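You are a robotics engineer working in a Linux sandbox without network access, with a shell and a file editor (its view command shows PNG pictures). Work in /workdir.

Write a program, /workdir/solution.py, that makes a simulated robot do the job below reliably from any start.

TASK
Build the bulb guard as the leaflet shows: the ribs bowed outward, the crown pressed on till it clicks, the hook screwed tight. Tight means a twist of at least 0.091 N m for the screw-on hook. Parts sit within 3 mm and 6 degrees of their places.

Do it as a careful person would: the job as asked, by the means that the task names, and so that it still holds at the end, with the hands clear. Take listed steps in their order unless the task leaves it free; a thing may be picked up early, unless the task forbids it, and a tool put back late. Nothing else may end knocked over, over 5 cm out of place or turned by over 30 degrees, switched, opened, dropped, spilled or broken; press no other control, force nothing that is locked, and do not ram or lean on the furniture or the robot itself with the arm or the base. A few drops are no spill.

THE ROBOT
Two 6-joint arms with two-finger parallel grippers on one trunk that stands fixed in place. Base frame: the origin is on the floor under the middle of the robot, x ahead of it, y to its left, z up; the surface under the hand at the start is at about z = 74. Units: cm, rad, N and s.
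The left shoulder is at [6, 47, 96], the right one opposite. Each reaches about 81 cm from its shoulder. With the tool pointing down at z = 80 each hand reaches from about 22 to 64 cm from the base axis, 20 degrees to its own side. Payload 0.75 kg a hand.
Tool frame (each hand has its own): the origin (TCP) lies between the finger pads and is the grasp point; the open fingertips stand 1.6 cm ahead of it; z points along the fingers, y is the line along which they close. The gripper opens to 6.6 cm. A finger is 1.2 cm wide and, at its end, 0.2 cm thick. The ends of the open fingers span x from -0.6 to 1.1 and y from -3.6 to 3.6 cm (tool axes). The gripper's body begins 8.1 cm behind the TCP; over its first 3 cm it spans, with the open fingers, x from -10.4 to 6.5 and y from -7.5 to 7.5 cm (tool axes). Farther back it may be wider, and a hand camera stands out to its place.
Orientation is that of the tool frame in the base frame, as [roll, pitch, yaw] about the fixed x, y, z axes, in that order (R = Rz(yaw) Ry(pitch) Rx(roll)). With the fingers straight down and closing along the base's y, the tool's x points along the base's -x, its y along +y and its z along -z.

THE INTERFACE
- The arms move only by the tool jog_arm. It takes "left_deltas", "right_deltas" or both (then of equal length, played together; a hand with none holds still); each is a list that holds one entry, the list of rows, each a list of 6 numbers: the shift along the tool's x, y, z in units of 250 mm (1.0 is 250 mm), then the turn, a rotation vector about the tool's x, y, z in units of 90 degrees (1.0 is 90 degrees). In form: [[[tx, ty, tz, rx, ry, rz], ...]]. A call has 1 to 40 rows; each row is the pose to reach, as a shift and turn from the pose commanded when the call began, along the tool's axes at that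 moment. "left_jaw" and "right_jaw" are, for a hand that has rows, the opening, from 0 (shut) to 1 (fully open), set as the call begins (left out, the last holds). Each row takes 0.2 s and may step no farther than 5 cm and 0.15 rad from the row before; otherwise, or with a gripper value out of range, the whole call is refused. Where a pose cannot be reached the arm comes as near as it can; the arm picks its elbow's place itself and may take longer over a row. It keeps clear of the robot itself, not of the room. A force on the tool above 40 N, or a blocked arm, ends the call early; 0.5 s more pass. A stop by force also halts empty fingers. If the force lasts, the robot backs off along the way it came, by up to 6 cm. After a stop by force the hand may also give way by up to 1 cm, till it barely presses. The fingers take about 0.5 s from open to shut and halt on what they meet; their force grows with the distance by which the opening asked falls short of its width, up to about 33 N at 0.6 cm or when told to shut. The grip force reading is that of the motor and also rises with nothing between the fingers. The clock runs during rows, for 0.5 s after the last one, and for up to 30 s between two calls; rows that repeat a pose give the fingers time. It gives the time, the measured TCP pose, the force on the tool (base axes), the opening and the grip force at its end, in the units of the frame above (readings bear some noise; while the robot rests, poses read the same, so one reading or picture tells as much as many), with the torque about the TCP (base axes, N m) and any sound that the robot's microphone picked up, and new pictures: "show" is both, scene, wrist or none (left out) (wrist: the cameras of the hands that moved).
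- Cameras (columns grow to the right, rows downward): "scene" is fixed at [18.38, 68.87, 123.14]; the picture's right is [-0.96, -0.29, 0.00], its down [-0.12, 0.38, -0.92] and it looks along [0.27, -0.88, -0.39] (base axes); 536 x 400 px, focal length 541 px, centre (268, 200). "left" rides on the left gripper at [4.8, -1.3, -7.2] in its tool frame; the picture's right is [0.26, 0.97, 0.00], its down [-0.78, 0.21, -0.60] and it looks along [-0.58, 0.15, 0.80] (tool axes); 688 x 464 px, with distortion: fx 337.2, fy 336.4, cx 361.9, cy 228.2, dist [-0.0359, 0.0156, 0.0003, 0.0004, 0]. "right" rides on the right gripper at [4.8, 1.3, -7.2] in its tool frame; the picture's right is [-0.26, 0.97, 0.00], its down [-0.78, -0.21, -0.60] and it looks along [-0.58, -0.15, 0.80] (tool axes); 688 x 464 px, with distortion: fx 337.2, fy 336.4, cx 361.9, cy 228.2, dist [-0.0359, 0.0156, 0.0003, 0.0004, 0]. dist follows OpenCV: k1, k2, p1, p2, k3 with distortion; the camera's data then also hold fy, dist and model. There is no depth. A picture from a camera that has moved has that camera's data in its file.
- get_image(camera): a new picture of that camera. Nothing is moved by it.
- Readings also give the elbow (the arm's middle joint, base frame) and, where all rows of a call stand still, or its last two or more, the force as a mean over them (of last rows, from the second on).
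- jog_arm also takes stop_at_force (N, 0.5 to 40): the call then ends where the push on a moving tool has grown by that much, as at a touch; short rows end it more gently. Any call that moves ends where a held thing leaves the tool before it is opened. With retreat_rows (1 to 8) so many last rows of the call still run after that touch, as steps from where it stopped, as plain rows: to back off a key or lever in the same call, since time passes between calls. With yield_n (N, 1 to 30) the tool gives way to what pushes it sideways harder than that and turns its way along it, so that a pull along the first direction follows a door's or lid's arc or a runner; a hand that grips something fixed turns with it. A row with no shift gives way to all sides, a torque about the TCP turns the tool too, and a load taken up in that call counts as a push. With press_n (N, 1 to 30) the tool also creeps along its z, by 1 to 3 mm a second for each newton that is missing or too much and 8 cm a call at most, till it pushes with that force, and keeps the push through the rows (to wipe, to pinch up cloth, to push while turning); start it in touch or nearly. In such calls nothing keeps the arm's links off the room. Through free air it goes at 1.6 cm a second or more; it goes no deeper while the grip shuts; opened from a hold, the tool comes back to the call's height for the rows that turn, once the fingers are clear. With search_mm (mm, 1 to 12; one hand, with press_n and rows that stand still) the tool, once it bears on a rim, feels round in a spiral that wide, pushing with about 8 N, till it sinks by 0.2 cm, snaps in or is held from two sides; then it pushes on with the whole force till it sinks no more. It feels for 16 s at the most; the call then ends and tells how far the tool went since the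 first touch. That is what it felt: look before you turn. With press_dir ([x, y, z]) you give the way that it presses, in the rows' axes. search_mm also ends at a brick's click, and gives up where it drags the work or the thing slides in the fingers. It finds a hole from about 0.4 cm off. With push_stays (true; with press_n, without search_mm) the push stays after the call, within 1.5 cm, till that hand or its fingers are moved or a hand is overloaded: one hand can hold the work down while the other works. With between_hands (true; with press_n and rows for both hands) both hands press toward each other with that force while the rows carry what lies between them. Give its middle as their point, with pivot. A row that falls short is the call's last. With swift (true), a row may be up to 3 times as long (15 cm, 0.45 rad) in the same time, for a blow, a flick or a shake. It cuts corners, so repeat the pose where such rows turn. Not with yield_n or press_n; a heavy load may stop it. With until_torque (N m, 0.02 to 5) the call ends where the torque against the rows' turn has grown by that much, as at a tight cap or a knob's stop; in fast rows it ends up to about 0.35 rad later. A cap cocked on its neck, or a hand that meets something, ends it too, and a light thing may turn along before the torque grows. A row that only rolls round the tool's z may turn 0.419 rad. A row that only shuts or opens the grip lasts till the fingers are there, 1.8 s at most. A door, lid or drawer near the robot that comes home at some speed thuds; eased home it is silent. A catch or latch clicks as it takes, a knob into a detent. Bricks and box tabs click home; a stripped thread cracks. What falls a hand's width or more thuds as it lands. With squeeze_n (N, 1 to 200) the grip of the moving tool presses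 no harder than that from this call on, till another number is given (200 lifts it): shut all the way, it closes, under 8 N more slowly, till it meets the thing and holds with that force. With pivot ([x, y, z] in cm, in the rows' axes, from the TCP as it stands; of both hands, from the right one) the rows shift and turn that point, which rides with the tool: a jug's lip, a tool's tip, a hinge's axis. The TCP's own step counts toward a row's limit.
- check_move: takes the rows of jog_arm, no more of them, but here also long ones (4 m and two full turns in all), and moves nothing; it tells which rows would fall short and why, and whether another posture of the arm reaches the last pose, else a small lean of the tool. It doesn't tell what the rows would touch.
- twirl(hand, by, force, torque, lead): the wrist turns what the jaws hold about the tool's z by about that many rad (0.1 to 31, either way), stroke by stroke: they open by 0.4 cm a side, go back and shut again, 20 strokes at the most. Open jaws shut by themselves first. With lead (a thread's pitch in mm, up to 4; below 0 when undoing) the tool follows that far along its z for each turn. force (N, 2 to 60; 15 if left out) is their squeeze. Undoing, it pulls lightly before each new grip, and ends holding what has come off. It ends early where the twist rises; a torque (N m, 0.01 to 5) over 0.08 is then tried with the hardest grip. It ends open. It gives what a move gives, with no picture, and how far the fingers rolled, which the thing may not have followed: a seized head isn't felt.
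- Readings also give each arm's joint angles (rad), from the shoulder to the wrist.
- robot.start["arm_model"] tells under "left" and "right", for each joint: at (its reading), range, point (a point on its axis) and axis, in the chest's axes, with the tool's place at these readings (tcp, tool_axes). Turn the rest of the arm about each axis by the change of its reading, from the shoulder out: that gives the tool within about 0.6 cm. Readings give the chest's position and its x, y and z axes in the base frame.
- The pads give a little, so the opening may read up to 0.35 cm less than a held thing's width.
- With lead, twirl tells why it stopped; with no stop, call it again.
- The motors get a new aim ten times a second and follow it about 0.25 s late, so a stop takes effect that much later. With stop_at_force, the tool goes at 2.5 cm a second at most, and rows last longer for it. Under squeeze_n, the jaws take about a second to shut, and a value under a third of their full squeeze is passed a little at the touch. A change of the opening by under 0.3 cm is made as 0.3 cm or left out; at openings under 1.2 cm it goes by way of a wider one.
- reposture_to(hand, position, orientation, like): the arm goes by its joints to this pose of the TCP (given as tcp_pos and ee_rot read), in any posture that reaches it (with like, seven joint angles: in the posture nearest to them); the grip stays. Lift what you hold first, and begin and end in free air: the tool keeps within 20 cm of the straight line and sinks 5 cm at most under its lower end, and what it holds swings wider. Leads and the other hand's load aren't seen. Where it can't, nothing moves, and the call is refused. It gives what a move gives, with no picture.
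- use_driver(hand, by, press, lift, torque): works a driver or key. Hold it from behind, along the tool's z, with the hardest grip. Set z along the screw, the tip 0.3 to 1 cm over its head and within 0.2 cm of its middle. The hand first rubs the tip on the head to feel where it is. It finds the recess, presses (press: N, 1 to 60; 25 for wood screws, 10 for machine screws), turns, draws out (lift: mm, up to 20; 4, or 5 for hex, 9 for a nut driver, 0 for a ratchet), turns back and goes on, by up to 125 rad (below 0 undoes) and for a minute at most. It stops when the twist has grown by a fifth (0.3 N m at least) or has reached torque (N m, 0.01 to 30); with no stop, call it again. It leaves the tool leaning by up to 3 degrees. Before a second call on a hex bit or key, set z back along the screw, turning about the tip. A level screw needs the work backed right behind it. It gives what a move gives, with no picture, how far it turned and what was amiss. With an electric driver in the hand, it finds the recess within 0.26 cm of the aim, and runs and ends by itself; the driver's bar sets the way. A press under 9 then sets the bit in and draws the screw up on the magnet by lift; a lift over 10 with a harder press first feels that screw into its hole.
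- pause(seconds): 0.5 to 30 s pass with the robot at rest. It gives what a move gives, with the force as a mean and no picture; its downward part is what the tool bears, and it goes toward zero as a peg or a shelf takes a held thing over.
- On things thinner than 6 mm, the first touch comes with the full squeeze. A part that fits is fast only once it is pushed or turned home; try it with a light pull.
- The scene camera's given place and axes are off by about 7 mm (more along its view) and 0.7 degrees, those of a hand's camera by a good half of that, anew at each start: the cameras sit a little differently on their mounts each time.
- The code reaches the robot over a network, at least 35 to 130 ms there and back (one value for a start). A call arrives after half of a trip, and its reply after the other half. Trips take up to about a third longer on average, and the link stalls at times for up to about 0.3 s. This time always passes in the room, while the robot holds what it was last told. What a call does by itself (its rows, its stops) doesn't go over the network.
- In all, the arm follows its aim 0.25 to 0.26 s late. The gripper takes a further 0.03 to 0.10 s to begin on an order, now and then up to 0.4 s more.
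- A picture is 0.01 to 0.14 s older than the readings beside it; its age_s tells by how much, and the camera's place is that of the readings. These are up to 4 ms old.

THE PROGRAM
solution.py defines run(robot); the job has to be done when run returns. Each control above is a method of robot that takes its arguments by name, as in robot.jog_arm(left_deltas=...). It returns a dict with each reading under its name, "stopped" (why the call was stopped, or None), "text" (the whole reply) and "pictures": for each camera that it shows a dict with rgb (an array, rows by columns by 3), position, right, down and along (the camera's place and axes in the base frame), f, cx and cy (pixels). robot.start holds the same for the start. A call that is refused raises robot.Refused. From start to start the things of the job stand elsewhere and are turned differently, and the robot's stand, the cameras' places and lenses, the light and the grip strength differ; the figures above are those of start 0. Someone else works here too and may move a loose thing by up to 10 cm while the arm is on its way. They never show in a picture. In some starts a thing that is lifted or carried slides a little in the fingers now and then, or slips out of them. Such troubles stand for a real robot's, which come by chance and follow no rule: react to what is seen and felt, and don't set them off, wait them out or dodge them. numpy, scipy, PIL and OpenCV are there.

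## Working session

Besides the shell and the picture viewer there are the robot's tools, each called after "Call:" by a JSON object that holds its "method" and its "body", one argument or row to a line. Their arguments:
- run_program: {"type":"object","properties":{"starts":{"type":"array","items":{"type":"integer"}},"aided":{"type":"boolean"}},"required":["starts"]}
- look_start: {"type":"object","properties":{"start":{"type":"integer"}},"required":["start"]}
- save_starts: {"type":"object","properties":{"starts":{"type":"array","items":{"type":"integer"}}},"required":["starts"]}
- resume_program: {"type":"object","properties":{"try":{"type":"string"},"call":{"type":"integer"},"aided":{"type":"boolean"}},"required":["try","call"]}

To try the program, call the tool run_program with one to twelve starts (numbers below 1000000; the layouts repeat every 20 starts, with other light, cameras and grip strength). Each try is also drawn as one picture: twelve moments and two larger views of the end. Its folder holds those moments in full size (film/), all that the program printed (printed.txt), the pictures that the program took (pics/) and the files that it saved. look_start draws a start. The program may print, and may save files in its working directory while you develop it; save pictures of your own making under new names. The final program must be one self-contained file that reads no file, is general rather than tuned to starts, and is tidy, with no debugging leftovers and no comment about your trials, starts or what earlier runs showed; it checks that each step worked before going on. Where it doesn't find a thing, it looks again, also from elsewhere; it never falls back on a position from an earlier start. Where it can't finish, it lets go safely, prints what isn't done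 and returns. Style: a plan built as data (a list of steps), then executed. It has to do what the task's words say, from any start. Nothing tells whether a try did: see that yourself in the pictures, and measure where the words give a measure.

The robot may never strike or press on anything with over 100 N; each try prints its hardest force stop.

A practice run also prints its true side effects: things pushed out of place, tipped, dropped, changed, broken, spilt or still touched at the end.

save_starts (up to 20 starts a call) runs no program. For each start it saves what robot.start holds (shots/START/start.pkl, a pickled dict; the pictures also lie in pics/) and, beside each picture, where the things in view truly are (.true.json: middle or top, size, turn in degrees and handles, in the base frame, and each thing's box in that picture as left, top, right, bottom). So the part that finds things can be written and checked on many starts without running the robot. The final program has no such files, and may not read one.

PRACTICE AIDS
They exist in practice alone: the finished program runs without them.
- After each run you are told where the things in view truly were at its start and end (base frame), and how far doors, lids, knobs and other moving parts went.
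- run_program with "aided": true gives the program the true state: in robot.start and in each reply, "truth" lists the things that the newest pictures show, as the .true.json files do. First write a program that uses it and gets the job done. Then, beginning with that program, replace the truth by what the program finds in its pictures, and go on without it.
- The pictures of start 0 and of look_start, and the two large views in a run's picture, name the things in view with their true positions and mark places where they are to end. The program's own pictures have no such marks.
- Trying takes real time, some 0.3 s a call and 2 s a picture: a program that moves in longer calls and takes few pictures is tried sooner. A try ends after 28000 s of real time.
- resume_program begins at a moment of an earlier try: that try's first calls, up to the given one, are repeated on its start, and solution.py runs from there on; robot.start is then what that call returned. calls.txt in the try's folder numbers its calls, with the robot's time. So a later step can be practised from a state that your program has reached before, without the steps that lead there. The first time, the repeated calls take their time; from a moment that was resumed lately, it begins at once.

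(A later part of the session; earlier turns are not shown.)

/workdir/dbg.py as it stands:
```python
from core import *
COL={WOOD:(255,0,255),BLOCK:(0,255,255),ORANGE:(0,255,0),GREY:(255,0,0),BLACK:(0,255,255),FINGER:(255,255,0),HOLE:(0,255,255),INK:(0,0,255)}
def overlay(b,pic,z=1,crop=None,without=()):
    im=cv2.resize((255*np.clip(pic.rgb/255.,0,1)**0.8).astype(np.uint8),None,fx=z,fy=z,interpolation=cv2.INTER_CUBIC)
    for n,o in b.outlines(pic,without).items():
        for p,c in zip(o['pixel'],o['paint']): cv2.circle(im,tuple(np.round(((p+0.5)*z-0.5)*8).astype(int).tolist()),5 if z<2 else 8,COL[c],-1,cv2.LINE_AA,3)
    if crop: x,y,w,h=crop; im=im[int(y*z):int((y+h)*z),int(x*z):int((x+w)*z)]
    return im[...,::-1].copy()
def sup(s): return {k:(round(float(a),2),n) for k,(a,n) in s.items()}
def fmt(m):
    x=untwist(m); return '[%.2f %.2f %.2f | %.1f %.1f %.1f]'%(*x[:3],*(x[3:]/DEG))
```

```bash
cd /workdir && sed -n 271,510p src/g_job.py; cat src/h_plan.py
```

```text
                    self.check("crown", "collar", cameras)
                    debug("crown centred", belief.where("crown", "collar")[:3, 3] - seat[:3, 3], untwist(inverse(seat) @ belief.where("crown", "collar"))[3:] / DEG)  # DEBUG
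            arm.push(force)
            debug("crown press", force, self.heard, belief.where("crown", "collar")[:3, 3] - seat[:3, 3])  # DEBUG
            if "snap" in self.heard:
                break
        else:
            raise Trouble("the crown did not click")
        self.clicked = True
        for rib in RIBS:
            belief.put(rib, "collar", self.seat_of(rib), spread(0.03, 0.03, 0.5, 1))
            self.restlessness.pop(rib)
        belief.loosen("collar", 3 * JOSTLED)
        self.let_go("crown", "collar", seat, spread(0.05, 0.05, 0.3), 4.0)

    def reach_rim(self, hand):
        """Brings a hand's open fingers around the crown's rim, from the side and between two ribs."""
        belief, arm = self.belief, self.arms[hand]
        self.rest(hand)
        room = self.obstacles(hand, ["crown"])

        def worth(grip):
            tools = [belief.where("collar") @ grip @ shift(z=back) for back in (0, -5)]
            angles = [arm.joints_for(tool) for tool in tools]
            if any(q is None for q in angles):
                return -np.inf
            return (min(*map(arm.room, angles), 2) + min(*map(room.for_body, tools), 3)
                    + 2 * min(room.for_fingers(tools[0], 2.8), 1) - 0.3 * abs(angles[0][3]))

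        self.rim = max((shift(*belief.local["crown"][:3, 3]) @ grip for grip in RIM_GRIPS), key=worth)
        self.travel(hand, belief.where("collar") @ self.rim @ shift(z=-5), 2.8)
        for back in (2, 0):
            if not self.look(*HANDS).get("collar", False):
                self.lose("collar", "is not where it was")
            arm.move(belief.where("collar") @ self.rim @ shift(z=-back), pace=1.0)
        self.restlessness["collar"] = PINCHED

    def pinch_rim(self, hand):
        arm = self.arms[hand]
        self.look(*HANDS)
        arm.settle(apply(self.belief.where("collar") @ self.rim, TIP), 0.12)
        arm.grip(0.0, rows=5)
        if not 0.9 < arm.opening < 1.4:
            raise Trouble(f"the {hand} hand did not get the crown's rim")
        self.steadier = hand

    def level_guard(self, within):
        """Moves the hand on the crown's rim till the guard stands flat, to so many degrees."""
        belief, hand = self.belief, self.steadier
        for _ in range(5):
            standing = flat(belief.where("collar", "board"))
            debug("level", untwist(inverse(standing) @ belief.where("collar", "board")) / spread(1, 1, 1, 1), belief.local["hoop"][:2, 3], "call", self.n)  # DEBUG
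            if tilt(belief.where("collar", "board")) < within:
                return
            self.arms[hand].move(belief.where("board") @ standing @ belief.where(hand, "collar"), pace=0.15, free=False)
            belief.put("collar", "board", standing, spread(0.25, 0.1, 1.5, 1.5))
            self.look(*HANDS)

    def let_rim_go(self, levelled=True):
        """Opens the steadying hand on a guard that stands flat: one that dropped back would toss its hoop."""
        try:
            if levelled:
                self.look(*HANDS)
                self.level_guard(0.6)
        finally:
            self.arms[self.steadier].grip(3.2)
            self.steadier = None

    def back_off(self, arm):
        if arm.hand == self.steadier:
            self.let_rim_go()
        super().back_off(arm)

    def has_bitten(self, arm):
        """Lifts the hook a little; says whether the guard hangs from it."""
        belief, hand = self.belief, arm.hand
        self.let_rim_go(levelled=False)
        self.look(*HANDS)
        standing, hanging, low = belief.where("collar", "board"), belief.where("collar", hand), belief.where("hook")[:3, 3]
        gap = belief.where("hook", "crown")[2, 3]
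        arm.settle(low + [0, 0, 0.65], 0.2)
        rise = belief.where("hook")[2, 3] - low[2]
        self.pictures = [self.picture(camera) for camera in HANDS]
        seen = self.which("collar", "board", [standing, belief.where(hand, "board") @ hanging], spread(0.15, 0.15, 1, 1))
        debug("pull", seen, rise, gap, belief.where("hook", "crown")[2, 3], show=True)  # DEBUG
        if seen is None or belief.where("hook", "crown")[2, 3] - gap > rise / 2:
            return False
        arm.settle(low, 0.15)
        belief.put("collar", "board", flat(standing), spread(0.2, 0.1, 1, 2))
        return True

    def straighten_hook(self, hand):
        """Sets a hook down again that does not lie along the axis about which the hand rolls."""
        held = self.belief.where("hook", hand)
        if np.linalg.norm(held[:2, 3] - (0.1, 0)) > 0.3 or tilt(held) < 175:
            debug("askew", held[:3, 3], tilt(held), show=True)  # DEBUG
            self.recover()
            self.rest(OTHER[hand])
            self.park("hook")
            raise Trouble("the hook sat askew in the fingers")

    def start_hook(self):
        """Sets the hook on the steadied crown's stud and turns it till the thread bites."""
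        belief = self.belief
        self.set_guard()
        if not self.holder("hook"):
            self.find("hook")
            debug("hook yaw", heading(belief.where("hook", "board")))  # DEBUG
        hand, seat = self.seat_for("hook", "crown", turned(shift(z=STUD_TOP - 1.5), 30), most_lean=0)
        arm = self.arms[hand]
        self.straighten_hook(hand)
        roll = arm.chain.solve(belief.where("crown") @ seat @ belief.where(hand, "hook"), arm.angles)[0] @ arm.chain.roll
        seat = seat @ shift(z=1.5) @ about("z", (roll + 2.6) / DEG)
        self.bring("hook", "crown", seat, (1.8,))
        self.reach_rim(OTHER[hand])
        for _ in range(4):
            self.pinch_rim(OTHER[hand])
            self.bring("hook", "crown", seat, (0.9,), [OTHER[hand]])
            self.straighten_hook(hand)
            self.sink("hook", "crown", seat, 0.0, range(3),
                      lambda offset: offset[2] < 0.15 and np.linalg.norm(offset[:2]) < 0.2, cameras=[OTHER[hand]])
            arm.screw(5.2, force=4)
            self.look(*HANDS)
            debug("rolled", (inverse(seat) @ belief.where("hook", "crown"))[:3, 3], tilt(belief.where("hook", "crown")), self.heard)  # DEBUG
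            if self.has_bitten(arm):
                self.turner = hand
                self.restlessness.pop("hook")
                return self.note_hook(STUD_TOP - PITCH / 2, belief.where("hook", hand))
            arm.roll(-5.2, 0.3)
        raise Trouble("the hook's thread did not bite")

    def note_hook(self, height, held):
        turn = about("z", heading(self.belief.where(self.turner, "crown") @ held))
        self.belief.put("hook", "crown", shift(z=height) @ turn, spread(0.02, 0.1, 0.3, 8))

    def turn_hook(self, arm):
        """Rolls the hand to the end of its stroke; says whether the hook came tight on the way.

        It turns quickly while the twist is low, and by small steps once that rises.
        """
        twists = []
        while arm.rolled < 2.9:
            twists.append(arm.inch(0.08))
            if twists[-1] > TIGHT and np.maximum(np.subtract(twists, RUNNING), 0).sum() > 0.32:
                debug("twists", np.array(twists), show=True)  # DEBUG
                return True
            if len(twists) > 1 and max(twists[-2:]) < RUNNING:
                debug("twists", np.array(twists), arm.rolled)  # DEBUG
                if arm.rolled > 2.1 or not arm.roll(2.2 - arm.rolled, 0.1, until_torque=0.1):
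                    break
                twists = []
        return False

    def regrip_hook(self, arm, height):
        """Opens the fingers, rolls them back and shuts them again on the nut, which stands at this height."""
        belief = self.belief
        arm.grip(5.0)
        arm.roll(-np.pi, 0.4)
        self.look(arm.hand)
        self.level_guard(2.0)
        nut = apply(belief.where("crown"), (0, 0, height + NUT_GRIP - PITCH / 4))
        goal = upright(nut, heading(arm.tool) + 180)
        debug("regrip", untwist(inverse(arm.tool) @ goal) / spread(1, 1, 1, 1))  # DEBUG
        if tilt(inverse(goal) @ arm.tool) > 1.0:
            arm.move(goal, pace=0.5)
        arm.settle(nut + arm.tool[:3, :3] @ TIP, 0.15)
        arm.grip(0.0, rows=4)

    def tighten_hook(self):
        """Runs the hook down by half turns while the other hand steadies the crown."""
        belief, hand = self.belief, self.turner
        arm, grasp = self.arms[hand], GRASP["hook"]
        if arm.opening > grasp.widest:
            self.close_on(hand, "hook", max((grip for grip, lean in grasp.grips if not lean),
                                            key=lambda grip: (belief.where("hook", hand) @ grip)[0, 0]))
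            self.reach_rim(OTHER[hand])
        self.pinch_rim(OTHER[hand])
        height = belief.local["hook"][2, 3]
        for stroke in range(18):
            if arm.rolled > 1.0:
                self.regrip_hook(arm, height)
                height = max(height - PITCH / 2, BOSS_TOP)
            if not grasp.narrowest < arm.opening < grasp.widest:
                raise Trouble("the fingers have lost the hook's nut")
            held = belief.where("hook", hand)
            if self.turn_hook(arm):
                debug("strokes", stroke, arm.opening, show=True)  # DEBUG
                arm.relax()
                belief.loosen("collar", spread(0.3, 0.1, 1.5, 8))
                return self.note_hook(BOSS_TOP, held)
            self.note_hook(height, held)
        raise Trouble("the hook did not come tight")

    def release(self, arm):
        """Opens a hand, over a free place if it carries a part, and takes it clear."""
        if arm.load:
            self.shed(arm.load)
        if arm.hand == self.steadier:
            self.let_rim_go()
        else:
            arm.grip(arm.opening + 2.5)
        if self.obstacles(arm.hand).clearance(arm.tool, arm.opening) < 2.5:
            arm.move(arm.tool @ shift(z=-5.5), 5 * LEAN, pace=1.0)

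    def withdraw(self):
        arms = self.upper_first()
        for arm in arms:
            self.release(arm)
        for arm in arms:
            self.rest(arm.hand)

    def give_up(self):
        """Lets go of everything as gently as it still can be done."""
        for arm in self.upper_first() if "board" in self.belief.things() else ():
            try:
                self.back_off(arm)
                self.release(arm)
                self.rest(arm.hand)
            except (Trouble, self.robot.Refused) as trouble:
                print(f"the {arm.hand} hand could not be taken clear: {trouble}")

    def inspect(self):
        """Looks whether the guard stands on the board with every part in its place."""
        belief, shown = self.belief, set()
        belief.put("collar", "board", flat(belief.local["collar"]), spread(0.3, yaw=3))
        self.restlessness["collar"] = JOSTLED
        for hand in HANDS:
            if self.view(hand, apply(belief.where("collar"), (0, 0, 9)), 30, steeps=(35, 45, 25, 55)):
                shown |= {name for name, right in self.look(hand).items() if right}
                debug("inspect", {n: round(float(v[0]), 2) for n, v in self.seen.items()}, belief.local["hook"][2, 3])  # DEBUG
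                self.rest(hand)
            if shown >= set(belief.family("collar")):
                return
        raise Trouble("not seen in place: " + ", ".join(sorted(set(belief.family("collar")) - shown)))
# ---------------------------------------------------------------- the plan

PLAN = [
    ("find the jig board and the parts", Builder.survey),
    ("stand the collar within reach of both hands", Builder.set_collar),
    ("seat the bush in the collar", Builder.set_bush),
    *[(f"stand {name} in a slot, bowed outward", Builder.set_rib, name) for name in RIBS],
    ("lower the hoop over the ribs", Builder.set_hoop),
    ("stand the ribs out against the hoop", Builder.true_ribs),
    ("press the crown on till it clicks", Builder.set_crown),
    ("start the hook on the crown's stud", Builder.start_hook),
    ("screw the hook tight", Builder.tighten_hook),
    ("take the hands clear", Builder.withdraw),
    ("look the finished guard over", Builder.inspect),
]
TRIES = 6


def carry_out(builder, text, action, *arguments):
    """Does one step of the plan, recovering and trying again where it goes wrong."""
    for attempt in range(TRIES):
        try:
            if attempt:
                builder.recover()
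            action(builder, *arguments)
            return True
        except Exception as trouble:  # a refused call or a failed fit must not leave a part in the air either
            print(f"{text}: {trouble}")
            if not isinstance(trouble, Trouble): import traceback, sys; traceback.print_exc(file=sys.stdout)  # DEBUG
    return False


def run(robot):
    builder = Builder(robot)
    for number, step in enumerate(PLAN):
        if not carry_out(builder, *step):
            builder.give_up()
            print("Not done: " + "; ".join(text for text, *_ in PLAN[number:]))
            return
    print("The bulb guard is built.")
```

```bash
cd /workdir && cat my/drop2.py | head -80; ls runs/057_start2 | head -30; cat runs/057_start2/printed.txt | cut -c1-220 | head -60; cat dev2.py; cat my/drops.py | head -80
```

```text
import sys,time,traceback; sys.path.insert(0,'/workdir')
from dev2 import *
def run(robot):
    rng=np.random.default_rng(int(robot.start['pictures']['scene']['rgb'].sum()))
    w=make(Builder)(robot); b=w.belief; w.keep=False
    carry_out(w,*PLAN[0]); carry_out(w,*PLAN[1]); print()
    TOP=dict(bush=3.4,hoop=15.5,crown=15.6,hook=18.2,rib=3.3)
    for name in ['hook','crown','bush','hoop','rib 1','rib 4','rib 2','rib 5','rib 3','rib 6']:
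      try:
        w.keep=False
        end=b.where('collar')@shift(z=TOP[kind(name)])
        if kind(name)=='rib':
            side=1 if int(name[-1])<4 else -1
            end=shift(*end[:3,3])@about('z',side*(30+60*((int(name[-1])-1)%3)))@shift(3)
        hand,goal=w.take(name,[end] if kind(name)=='rib' else turned(end,60))
        arm=w.arms[hand]; t=rng.uniform(.15,.75)
        w.travel(hand,shift(z=1)@between(arm.tool,goal@b.where(hand,name),t))
        at=b.where(name,'board')[:3,3]; arm.grip(arm.opening+1.5,rows=5); w.disown(name)
        w.rest(hand); w.call('get_image',camera='scene')
        cand=[(np.linalg.norm(apply(inverse(b.where('board')),x['centre'])[:2]-at[:2]),k,x) for k,x in enumerate(w.truth['things'] if isinstance(w.truth,dict) else w.truth) if kind(name) in x['name'] and (kind(name)!='rib' or x['tilt']>15)]
        cand=[c for c in cand if not any(np.linalg.norm(np.subtract(c[2]['centre'],o))<0.3 for o in getattr(w,'old',[]))]
        if not cand: print(name,'from',at,'not in scene'); continue
        x=min(cand)[2]; w.old=getattr(w,'old',[])+[x['centre']]
        for h in HANDS: w.view(h,np.array(x['centre'],float),30,(55,45,65,35),(0,30,-30))
        w.keep=True; w.look(*HANDS)
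        print(name,'from',at,'to',apply(inverse(b.where('board')),x['centre']),x['yaw'],x['tilt'],np.array(x['foot_top_z'])-76.1,'look',w.n)
        for h in HANDS: w.rest(h)
      except Trouble as e:
        print(name,e)
        for a in w.upper_first():
            try: w.back_off(a); w.release(a)
            except Trouble: pass
calls.txt
film
film.png
l0071.pkl
l0097.pkl
l0143.pkl
l0169.pkl
l0195.pkl
l0221.pkl
l0247.pkl
l0273.pkl
l0300.pkl
looks.txt
o0071_l.jpg
o0071_r.jpg
o0097_l.jpg
o0097_r.jpg
o0143_l.jpg
o0143_r.jpg
o0169_l.jpg
o0169_r.jpg
o0195_l.jpg
o0195_r.jpg
o0221_l.jpg
o0221_r.jpg
o0247_l.jpg
o0247_r.jpg
o0273_l.jpg
o0273_r.jpg
o0300_l.jpg

   call 63 jog_arm None {'heard': 'thud'}
hook from [-7.97 -8.23  8.59] to [-8.45 -7.91  2.86] -53.0 0 [0.  5.6] look 71
crown from [  0.93 -10.6    7.13] to [  0.53 -10.08   1.66] -125.0 0 [0.  3.3] look 97
bush the left hand did not get the bush (opening 4.53 cm)
hoop from [ 1.07 12.86  7.77] to [ 0.32 13.33  0.82] -102.0 0 [0.  1.4] look 143
rib 1 from [-6.63 16.69  3.14] to [ 0.65 13.04  1.41] 97.0 88 [-0.2  2.9] look 169
rib 4 from [-7.28 -9.18  3.81] to [ -0.17 -14.51   2.82] 99.0 117 [-1.9  7.3] look 195
rib 2 from [-8.79 14.16  3.57] to [-2.45 22.02  0.62] 122.0 90 [0. 1.] look 221
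rib 5 from [-9.71 -7.98  3.8 ] to [ -7.15 -14.19   1.83] -68.0 67 [-2.5  5.9] look 247
rib 3 from [-9.31 18.05  3.75] to [-5.33 23.71  1.62] 154.0 97 [-0.1  3. ] look 273
rib 6 from [-11.23 -10.05   3.9 ] to [-12.85 -16.82   1.82] -101.0 67 [-2.5  5.9] look 300
import sys,pickle,os,json
from dbg import *
import core
np.set_printoptions(precision=2,suppress=True,linewidth=200)
START=pickle.load(open('/workdir/shots/2/start.pkl','rb'))
def make(base):
  class Dev(base):
    n=0; keep=True; verbose=True
    def call(s,control,**a):
        s.n+=1
        r=base.call(s,control,**a)
        if control=='get_image': s.raw=getattr(s,'raw',[])[-1:]+[(a['camera'],r['pictures'][a['camera']])]
        if r.get('truth'): s.truth=r['truth']
        extra={k:v for k,v in r.items() if not k.startswith(('left_','right_','chest')) and k not in('stopped','text','time','pictures','taken','truth') and 'joints allow' not in k}
        extra={k:v for k,v in extra.items() if not k.startswith('stopped')}
        if extra or r['stopped']: print('   call',s.n,control,str(r['stopped']).replace('; the commanded pose is now the measured one','; c=m')[:200],str(extra)[:300])
        return r
    def picture(s,c):
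        p=base.picture(s,c); s.pre=pickle.dumps(s.belief); return p
    def look(s,*c,**k):
        s.raw=[]
        r=base.look(s,*c,**k)
        if s.keep:
            pickle.dump((s.pre,s.raw,s.restlessness,s.belief),open('l%04d.pkl'%s.n,'wb'))
            for p in s.pictures: cv2.imwrite('o%04d_%s.jpg'%(s.n,p.camera[0]),overlay(s.belief,p,2))
        if s.verbose>1 and min([v[0] for v in s.seen.values() if v[1]>=12]+[1])<0.6: print('look',s.n,c,' '.join('%s:%.0f/%d'%(n.replace(' ',''),v[0]*100,v[1]) for n,v in s.seen.items() if v[0]<0.6 and v[1]>=12))
        open('looks.txt','a').write('%d %s %s\n'%(s.n,c,' '.join('%s:%.0f/%d'%(n.replace(' ',''),v[0]*100,v[1]) for n,v in s.seen.items())))
        return r
    def mark(s,tag):
        s.call('pause',seconds=0.5)
        robot,pics=s.robot,s.pictures; s.robot=None; s.pictures=[]; s.raw=[]
        d=dict(s.__dict__); arms=d.pop('arms'); d['arms']={h:{k:v for k,v in a.__dict__.items() if k!='cell'} for h,a in arms.items()}
        pickle.dump(d,open('mark_%s.pkl'%tag,'wb')); s.robot=robot; s.pictures=pics
        print('M%s@%d'%(tag,s.n),end=' ')
    @classmethod
    def resume(cls,robot,path):
        s=cls.__new__(cls); d=pickle.load(open(path,'rb')); arms=d.pop('arms'); s.__dict__.update(d); s.robot=robot; s.arms={}
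        for h,v in arms.items():
            a=Arm.__new__(Arm); a.__dict__.update(v); a.cell=s; s.arms[h]=a
        s.heard=''; s.__dict__.setdefault('steadier',None)
        for h in HANDS: s.belief.chains[h].__init__(START['arm_model'][h],START['chest position']) if not hasattr(s.belief.chains[h],'roll') else None
        s.read(robot.start); return s
    def true(s,*names):
        s.call('get_image',camera='scene')
        for t in s.truth['things'] if isinstance(s.truth,dict) else s.truth:
            if any(n in t['name'] for n in names): print('  true',t['name'],t['centre'],t['yaw'],t['tilt'],t['foot_top_z'])
  return Dev

def replay(path,base=None):
    """a worker that stands just before a logged look"""
    pre,raw,rest,post=pickle.load(open(path,'rb'))
    base=base or Builder
    w=base.__new__(base); w.belief=pickle.loads(pre); w.restlessness=rest; w.post=post; w.cams=[c for c,_ in raw]
    pics={c:Picture(p,c+' camera') for c,p in raw}; w.picture=lambda c:pics[c]; w.pictures=list(pics.values())
    return w
import sys,time,traceback; sys.path.insert(0,'/workdir')
from dev2 import *
def stiffness(w):
    arm=w.arms['right']; rng=np.random.default_rng(0); X=[];Y=[]
    q0=arm.angles.copy()
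    for k in range(14):
        aim=q0+arm.sag+rng.uniform(-1,1,6)*[.003,.012,.005,.002,.006,.003]
        r=arm.send([aim]*5)
        tool,axes,pts=arm.chain.links(arm.angles)
        F=np.array(r['right_ft_force']);T=np.array(r['right_wrist_torque'])
        tau=np.cross(axes,(tool[:3,3]-pts)/100)@F+axes@T
        X.append(aim-arm.angles);Y.append(tau)
    X,Y=np.array(X),np.array(Y)
    print('K',[ (round(np.polyfit(X[:,j],Y[:,j],1)[0],1),round(np.corrcoef(X[:,j],Y[:,j])[0,1],2)) for j in range(6)])
def run(robot):
    rng=np.random.default_rng(int(robot.start['pictures']['scene']['rgb'].sum()))
    class W(make(Builder)):
        count=None
        def call(s,control,**a):
            hand=[h for h in HANDS if h+'_deltas' in a]
            if s.count is not None and control=='jog_arm' and s.arms[hand[0]].load and len(a[hand[0]+'_deltas'][0])>2:
                s.count-=1
                if s.count<0:
                    h=hand[0]; s.count=None; rows=a[h+'_deltas'][0]; name=s.arms[h].load
                    a[h+'_deltas']=[rows[:rng.integers(len(rows)//3+1,len(rows)+1)]]
                    super().call(control,**a)
                    print('\nDROP',name,'from',s.belief.where(name,'board')[:3,3],'call',s.n)
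                    super().call('jog_arm',**{h+'_deltas':[[[0]*6]*4],h+'_jaw':min(1,(s.arms[h].opening+1.2)/6.6)})
                    super().call('jog_arm',**{h+'_deltas':[[[0]*6]*4],h+'_jaw':0})
                    s.arms[h].reposture(s.arms[h].angles)
                    super().call('get_image',camera='scene')
                    for t in s.truth['things'] if isinstance(s.truth,dict) else s.truth:
                        if kind(name) in t['name'] and (t['tilt']>6 or kind(name)!='rib'): print('  true',apply(inverse(s.belief.where('board')),t['centre']),t['yaw'],t['tilt'],t['foot_top_z'])
                    raise Trouble('dropped')
            return super().call(control,**a)
    w=W(robot)
    for k,step in enumerate(PLAN[:9]):
        if k==1: stiffness(w)
        if k==2: continue
        if k>=3: w.count=int(rng.integers(0,5))
        try: ok=carry_out(w,*step)
        except Exception: traceback.print_exc(file=sys.stdout); return
        w.count=None; w.mark(str(k))
        if not ok and w.belief.missing:
            w.lost=list(w.belief.missing)
            for n in w.lost: w.belief.missing.discard(n); w.belief.put(n,'board',shift(0,0,-60),spread())
        elif not ok: print('FAILED'); return
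```

```bash
cd /workdir && for s in 3 5 8; do echo == $s; grep -E " from |did not|no " runs/057_start$s/printed.txt | cut -c1-200; done; cat dbg.py; cat mont.py; python3 mont.py my/m1.jpg 3 0.4 runs/057_start2/o0{169,195,221,247,273,300}_l.jpg runs/057_start2/o0{169,195,221,247,273,300}_r.jpg
```

```text
== 3
hook from [-9.28 -4.17 12.09] to [-9.5  -4.44  3.01] 101.0 0 [0.  5.6] look 97
crown from [ -5.05 -13.18  12.21] to [ -5.1  -13.47   2.67] -74.0 13 [-0.4  5.5] look 123
bush from [-7.99  3.79  3.63] to [-8.23  3.48  1.4 ] -149.0 0 [0.  2.5] look 151
hoop from [-3.26  7.6   7.46] to [-3.36  7.25  2.17] -38.0 13 [-0.3  4.3] look 179
rib 1 from [-6.85  8.75  3.63] to [0.26 6.4  1.56] 11.0 92 [-0.5  3.3] look 205
rib 4 from [ -7.55 -16.54   3.26] to [  1.02 -20.54   1.26] -116.0 97 [-0.8  3. ] look 230
rib 2 from [-8.12 12.57  3.53] to [-2.6  16.62  1.86] 36.0 67 [-2.5  5.9] look 254
rib 5 from [ -8.91 -20.81   3.36] to [ -4.98 -26.2    1.87] -46.0 67 [-2.5  5.9] look 280
rib 3 from [-8.25 21.85  3.35] to [-2.66 26.15  1.86] 37.0 67 [-2.5  5.9] look 304
rib 6 from [-10.75 -19.6    3.81] to [-11.18 -26.89   1.87] -92.0 67 [-2.5  5.9] look 329
== 5
hook from [-9.59 -5.91 10.97] to [-9.5  -6.18  2.82] 107.0 0 [0.  5.6] look 96
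crown from [ -3.07 -15.28  11.59] to [ -2.98 -15.42   2.55] -71.0 12 [-0.3  5.4] look 126
bush from [-7.61  8.41  3.28] to [-7.49  8.18  1.29] -115.0 0 [0.  2.5] look 152
hoop from [ 3.03 13.22  5.02] to [ 3.11 12.81  0.77] -72.0 0 [0.  1.4] look 179
rib 1 from [-6.46 -0.71  3.92] to [0.55 1.23 1.77] 18.0 67 [-2.5  5.9] look 207
rib 4 from [ -6.81 -17.19   3.8 ] to [  0.23 -23.66   0.6 ] 52.0 90 [0. 1.] look 236
rib 2 from [-7.13 17.69  3.54] to [-0.17 19.94  1.8 ] 22.0 67 [-2.5  5.9] look 264
rib 5 from [ -8.79 -19.98   3.72] to [ -3.6  -26.21   1.6 ] 123.0 103 [-1.6  4.6] look 292
rib 3 from [-9.26  9.04  3.74] to [-9.64 15.45  0.61] -5.0 90 [0. 1.] look 318
rib 6 from [ -9.04 -27.01   3.22] to [ -3.16 -33.26   1.62] 124.0 103 [-1.6  4.6] look 344
== 8
hook from [-8.46 -6.51 10.71] to [-8.94 -6.58  3.01] -38.0 0 [0.  5.6] look 65
crown from [  3.61 -12.84   5.42] to [  3.23 -12.78   1.72] -84.0 0 [0.  3.3] look 91
bush from [-9.75  7.19  3.49] to [-9.9   7.23  1.51] -10.0 6 [-0.1  2.9] look 117
hoop from [ 1.81 13.26  7.2 ] to [ 1.57 13.23  0.79] -126.0 0 [0.  1.4] look 148
rib 1 from [-6.88 14.45  3.46] to [ 2.03 15.33  1.61] -79.0 86 [-0.5  3.5] look 175
rib 4 from [-7.6  -9.47  3.52] to [ -3.93 -12.32   0.59] 48.0 90 [0. 1.] look 202
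rib 2 from [-8.04 17.89  3.51] to [-0.57 20.26  1.78] 33.0 67 [-2.5  5.9] look 229
rib 5 from [ -8.75 -18.13   3.35] to [ -2.46 -23.21   1.58] 155.0 103 [-1.6  4.6] look 256
rib 3 from [-7.82 26.57  3.19] to [-2.87 32.07  1.8 ] 25.0 67 [-2.5  5.9] look 282
rib 6 from [ -8.43 -26.9    3.33] to [ -3.98 -27.98   1.6 ] 168.0 103 [-1.6  4.6] look 308
from core import *
COL={WOOD:(255,0,255),BLOCK:(0,255,255),ORANGE:(0,255,0),GREY:(255,0,0),BLACK:(0,255,255),FINGER:(255,255,0),HOLE:(0,255,255),INK:(0,0,255)}
def overlay(b,pic,z=1,crop=None,without=()):
    im=cv2.resize((255*np.clip(pic.rgb/255.,0,1)**0.8).astype(np.uint8),None,fx=z,fy=z,interpolation=cv2.INTER_CUBIC)
    for n,o in b.outlines(pic,without).items():
        for p,c in zip(o['pixel'],o['paint']): cv2.circle(im,tuple(np.round(((p+0.5)*z-0.5)*8).astype(int).tolist()),5 if z<2 else 8,COL[c],-1,cv2.LINE_AA,3)
    if crop: x,y,w,h=crop; im=im[int(y*z):int((y+h)*z),int(x*z):int((x+w)*z)]
    return im[...,::-1].copy()
def sup(s): return {k:(round(float(a),2),n) for k,(a,n) in s.items()}
def fmt(m):
    x=untwist(m); return '[%.2f %.2f %.2f | %.1f %.1f %.1f]'%(*x[:3],*(x[3:]/DEG))
import sys,cv2,numpy as np
def mont(files,out,cols=2,scale=1.0):
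    ims=[cv2.imread(f) if isinstance(f,str) else f for f in files]
    H=max(i.shape[0] for i in ims);W=max(i.shape[1] for i in ims)
    o=[]
    for f,i in zip(files,ims):
        i=cv2.copyMakeBorder(i,0,H-i.shape[0],0,W-i.shape[1],cv2.BORDER_CONSTANT)
        if scale!=1: i=cv2.resize(i,None,fx=scale,fy=scale,interpolation=cv2.INTER_AREA if scale<1 else cv2.INTER_CUBIC)
        if isinstance(f,str): cv2.putText(i,f.split('/')[-1],(5,15),0,0.5,(0,255,255),1)
        o.append(i)
    while len(o)%cols: o.append(o[0]*0)
    cv2.imwrite(out,np.vstack([np.hstack(o[i:i+cols]) for i in range(0,len(o),cols)]))
if __name__=='__main__':
    mont(sys.argv[4:],sys.argv[1],int(sys.argv[2]),float(sys.argv[3]))
```

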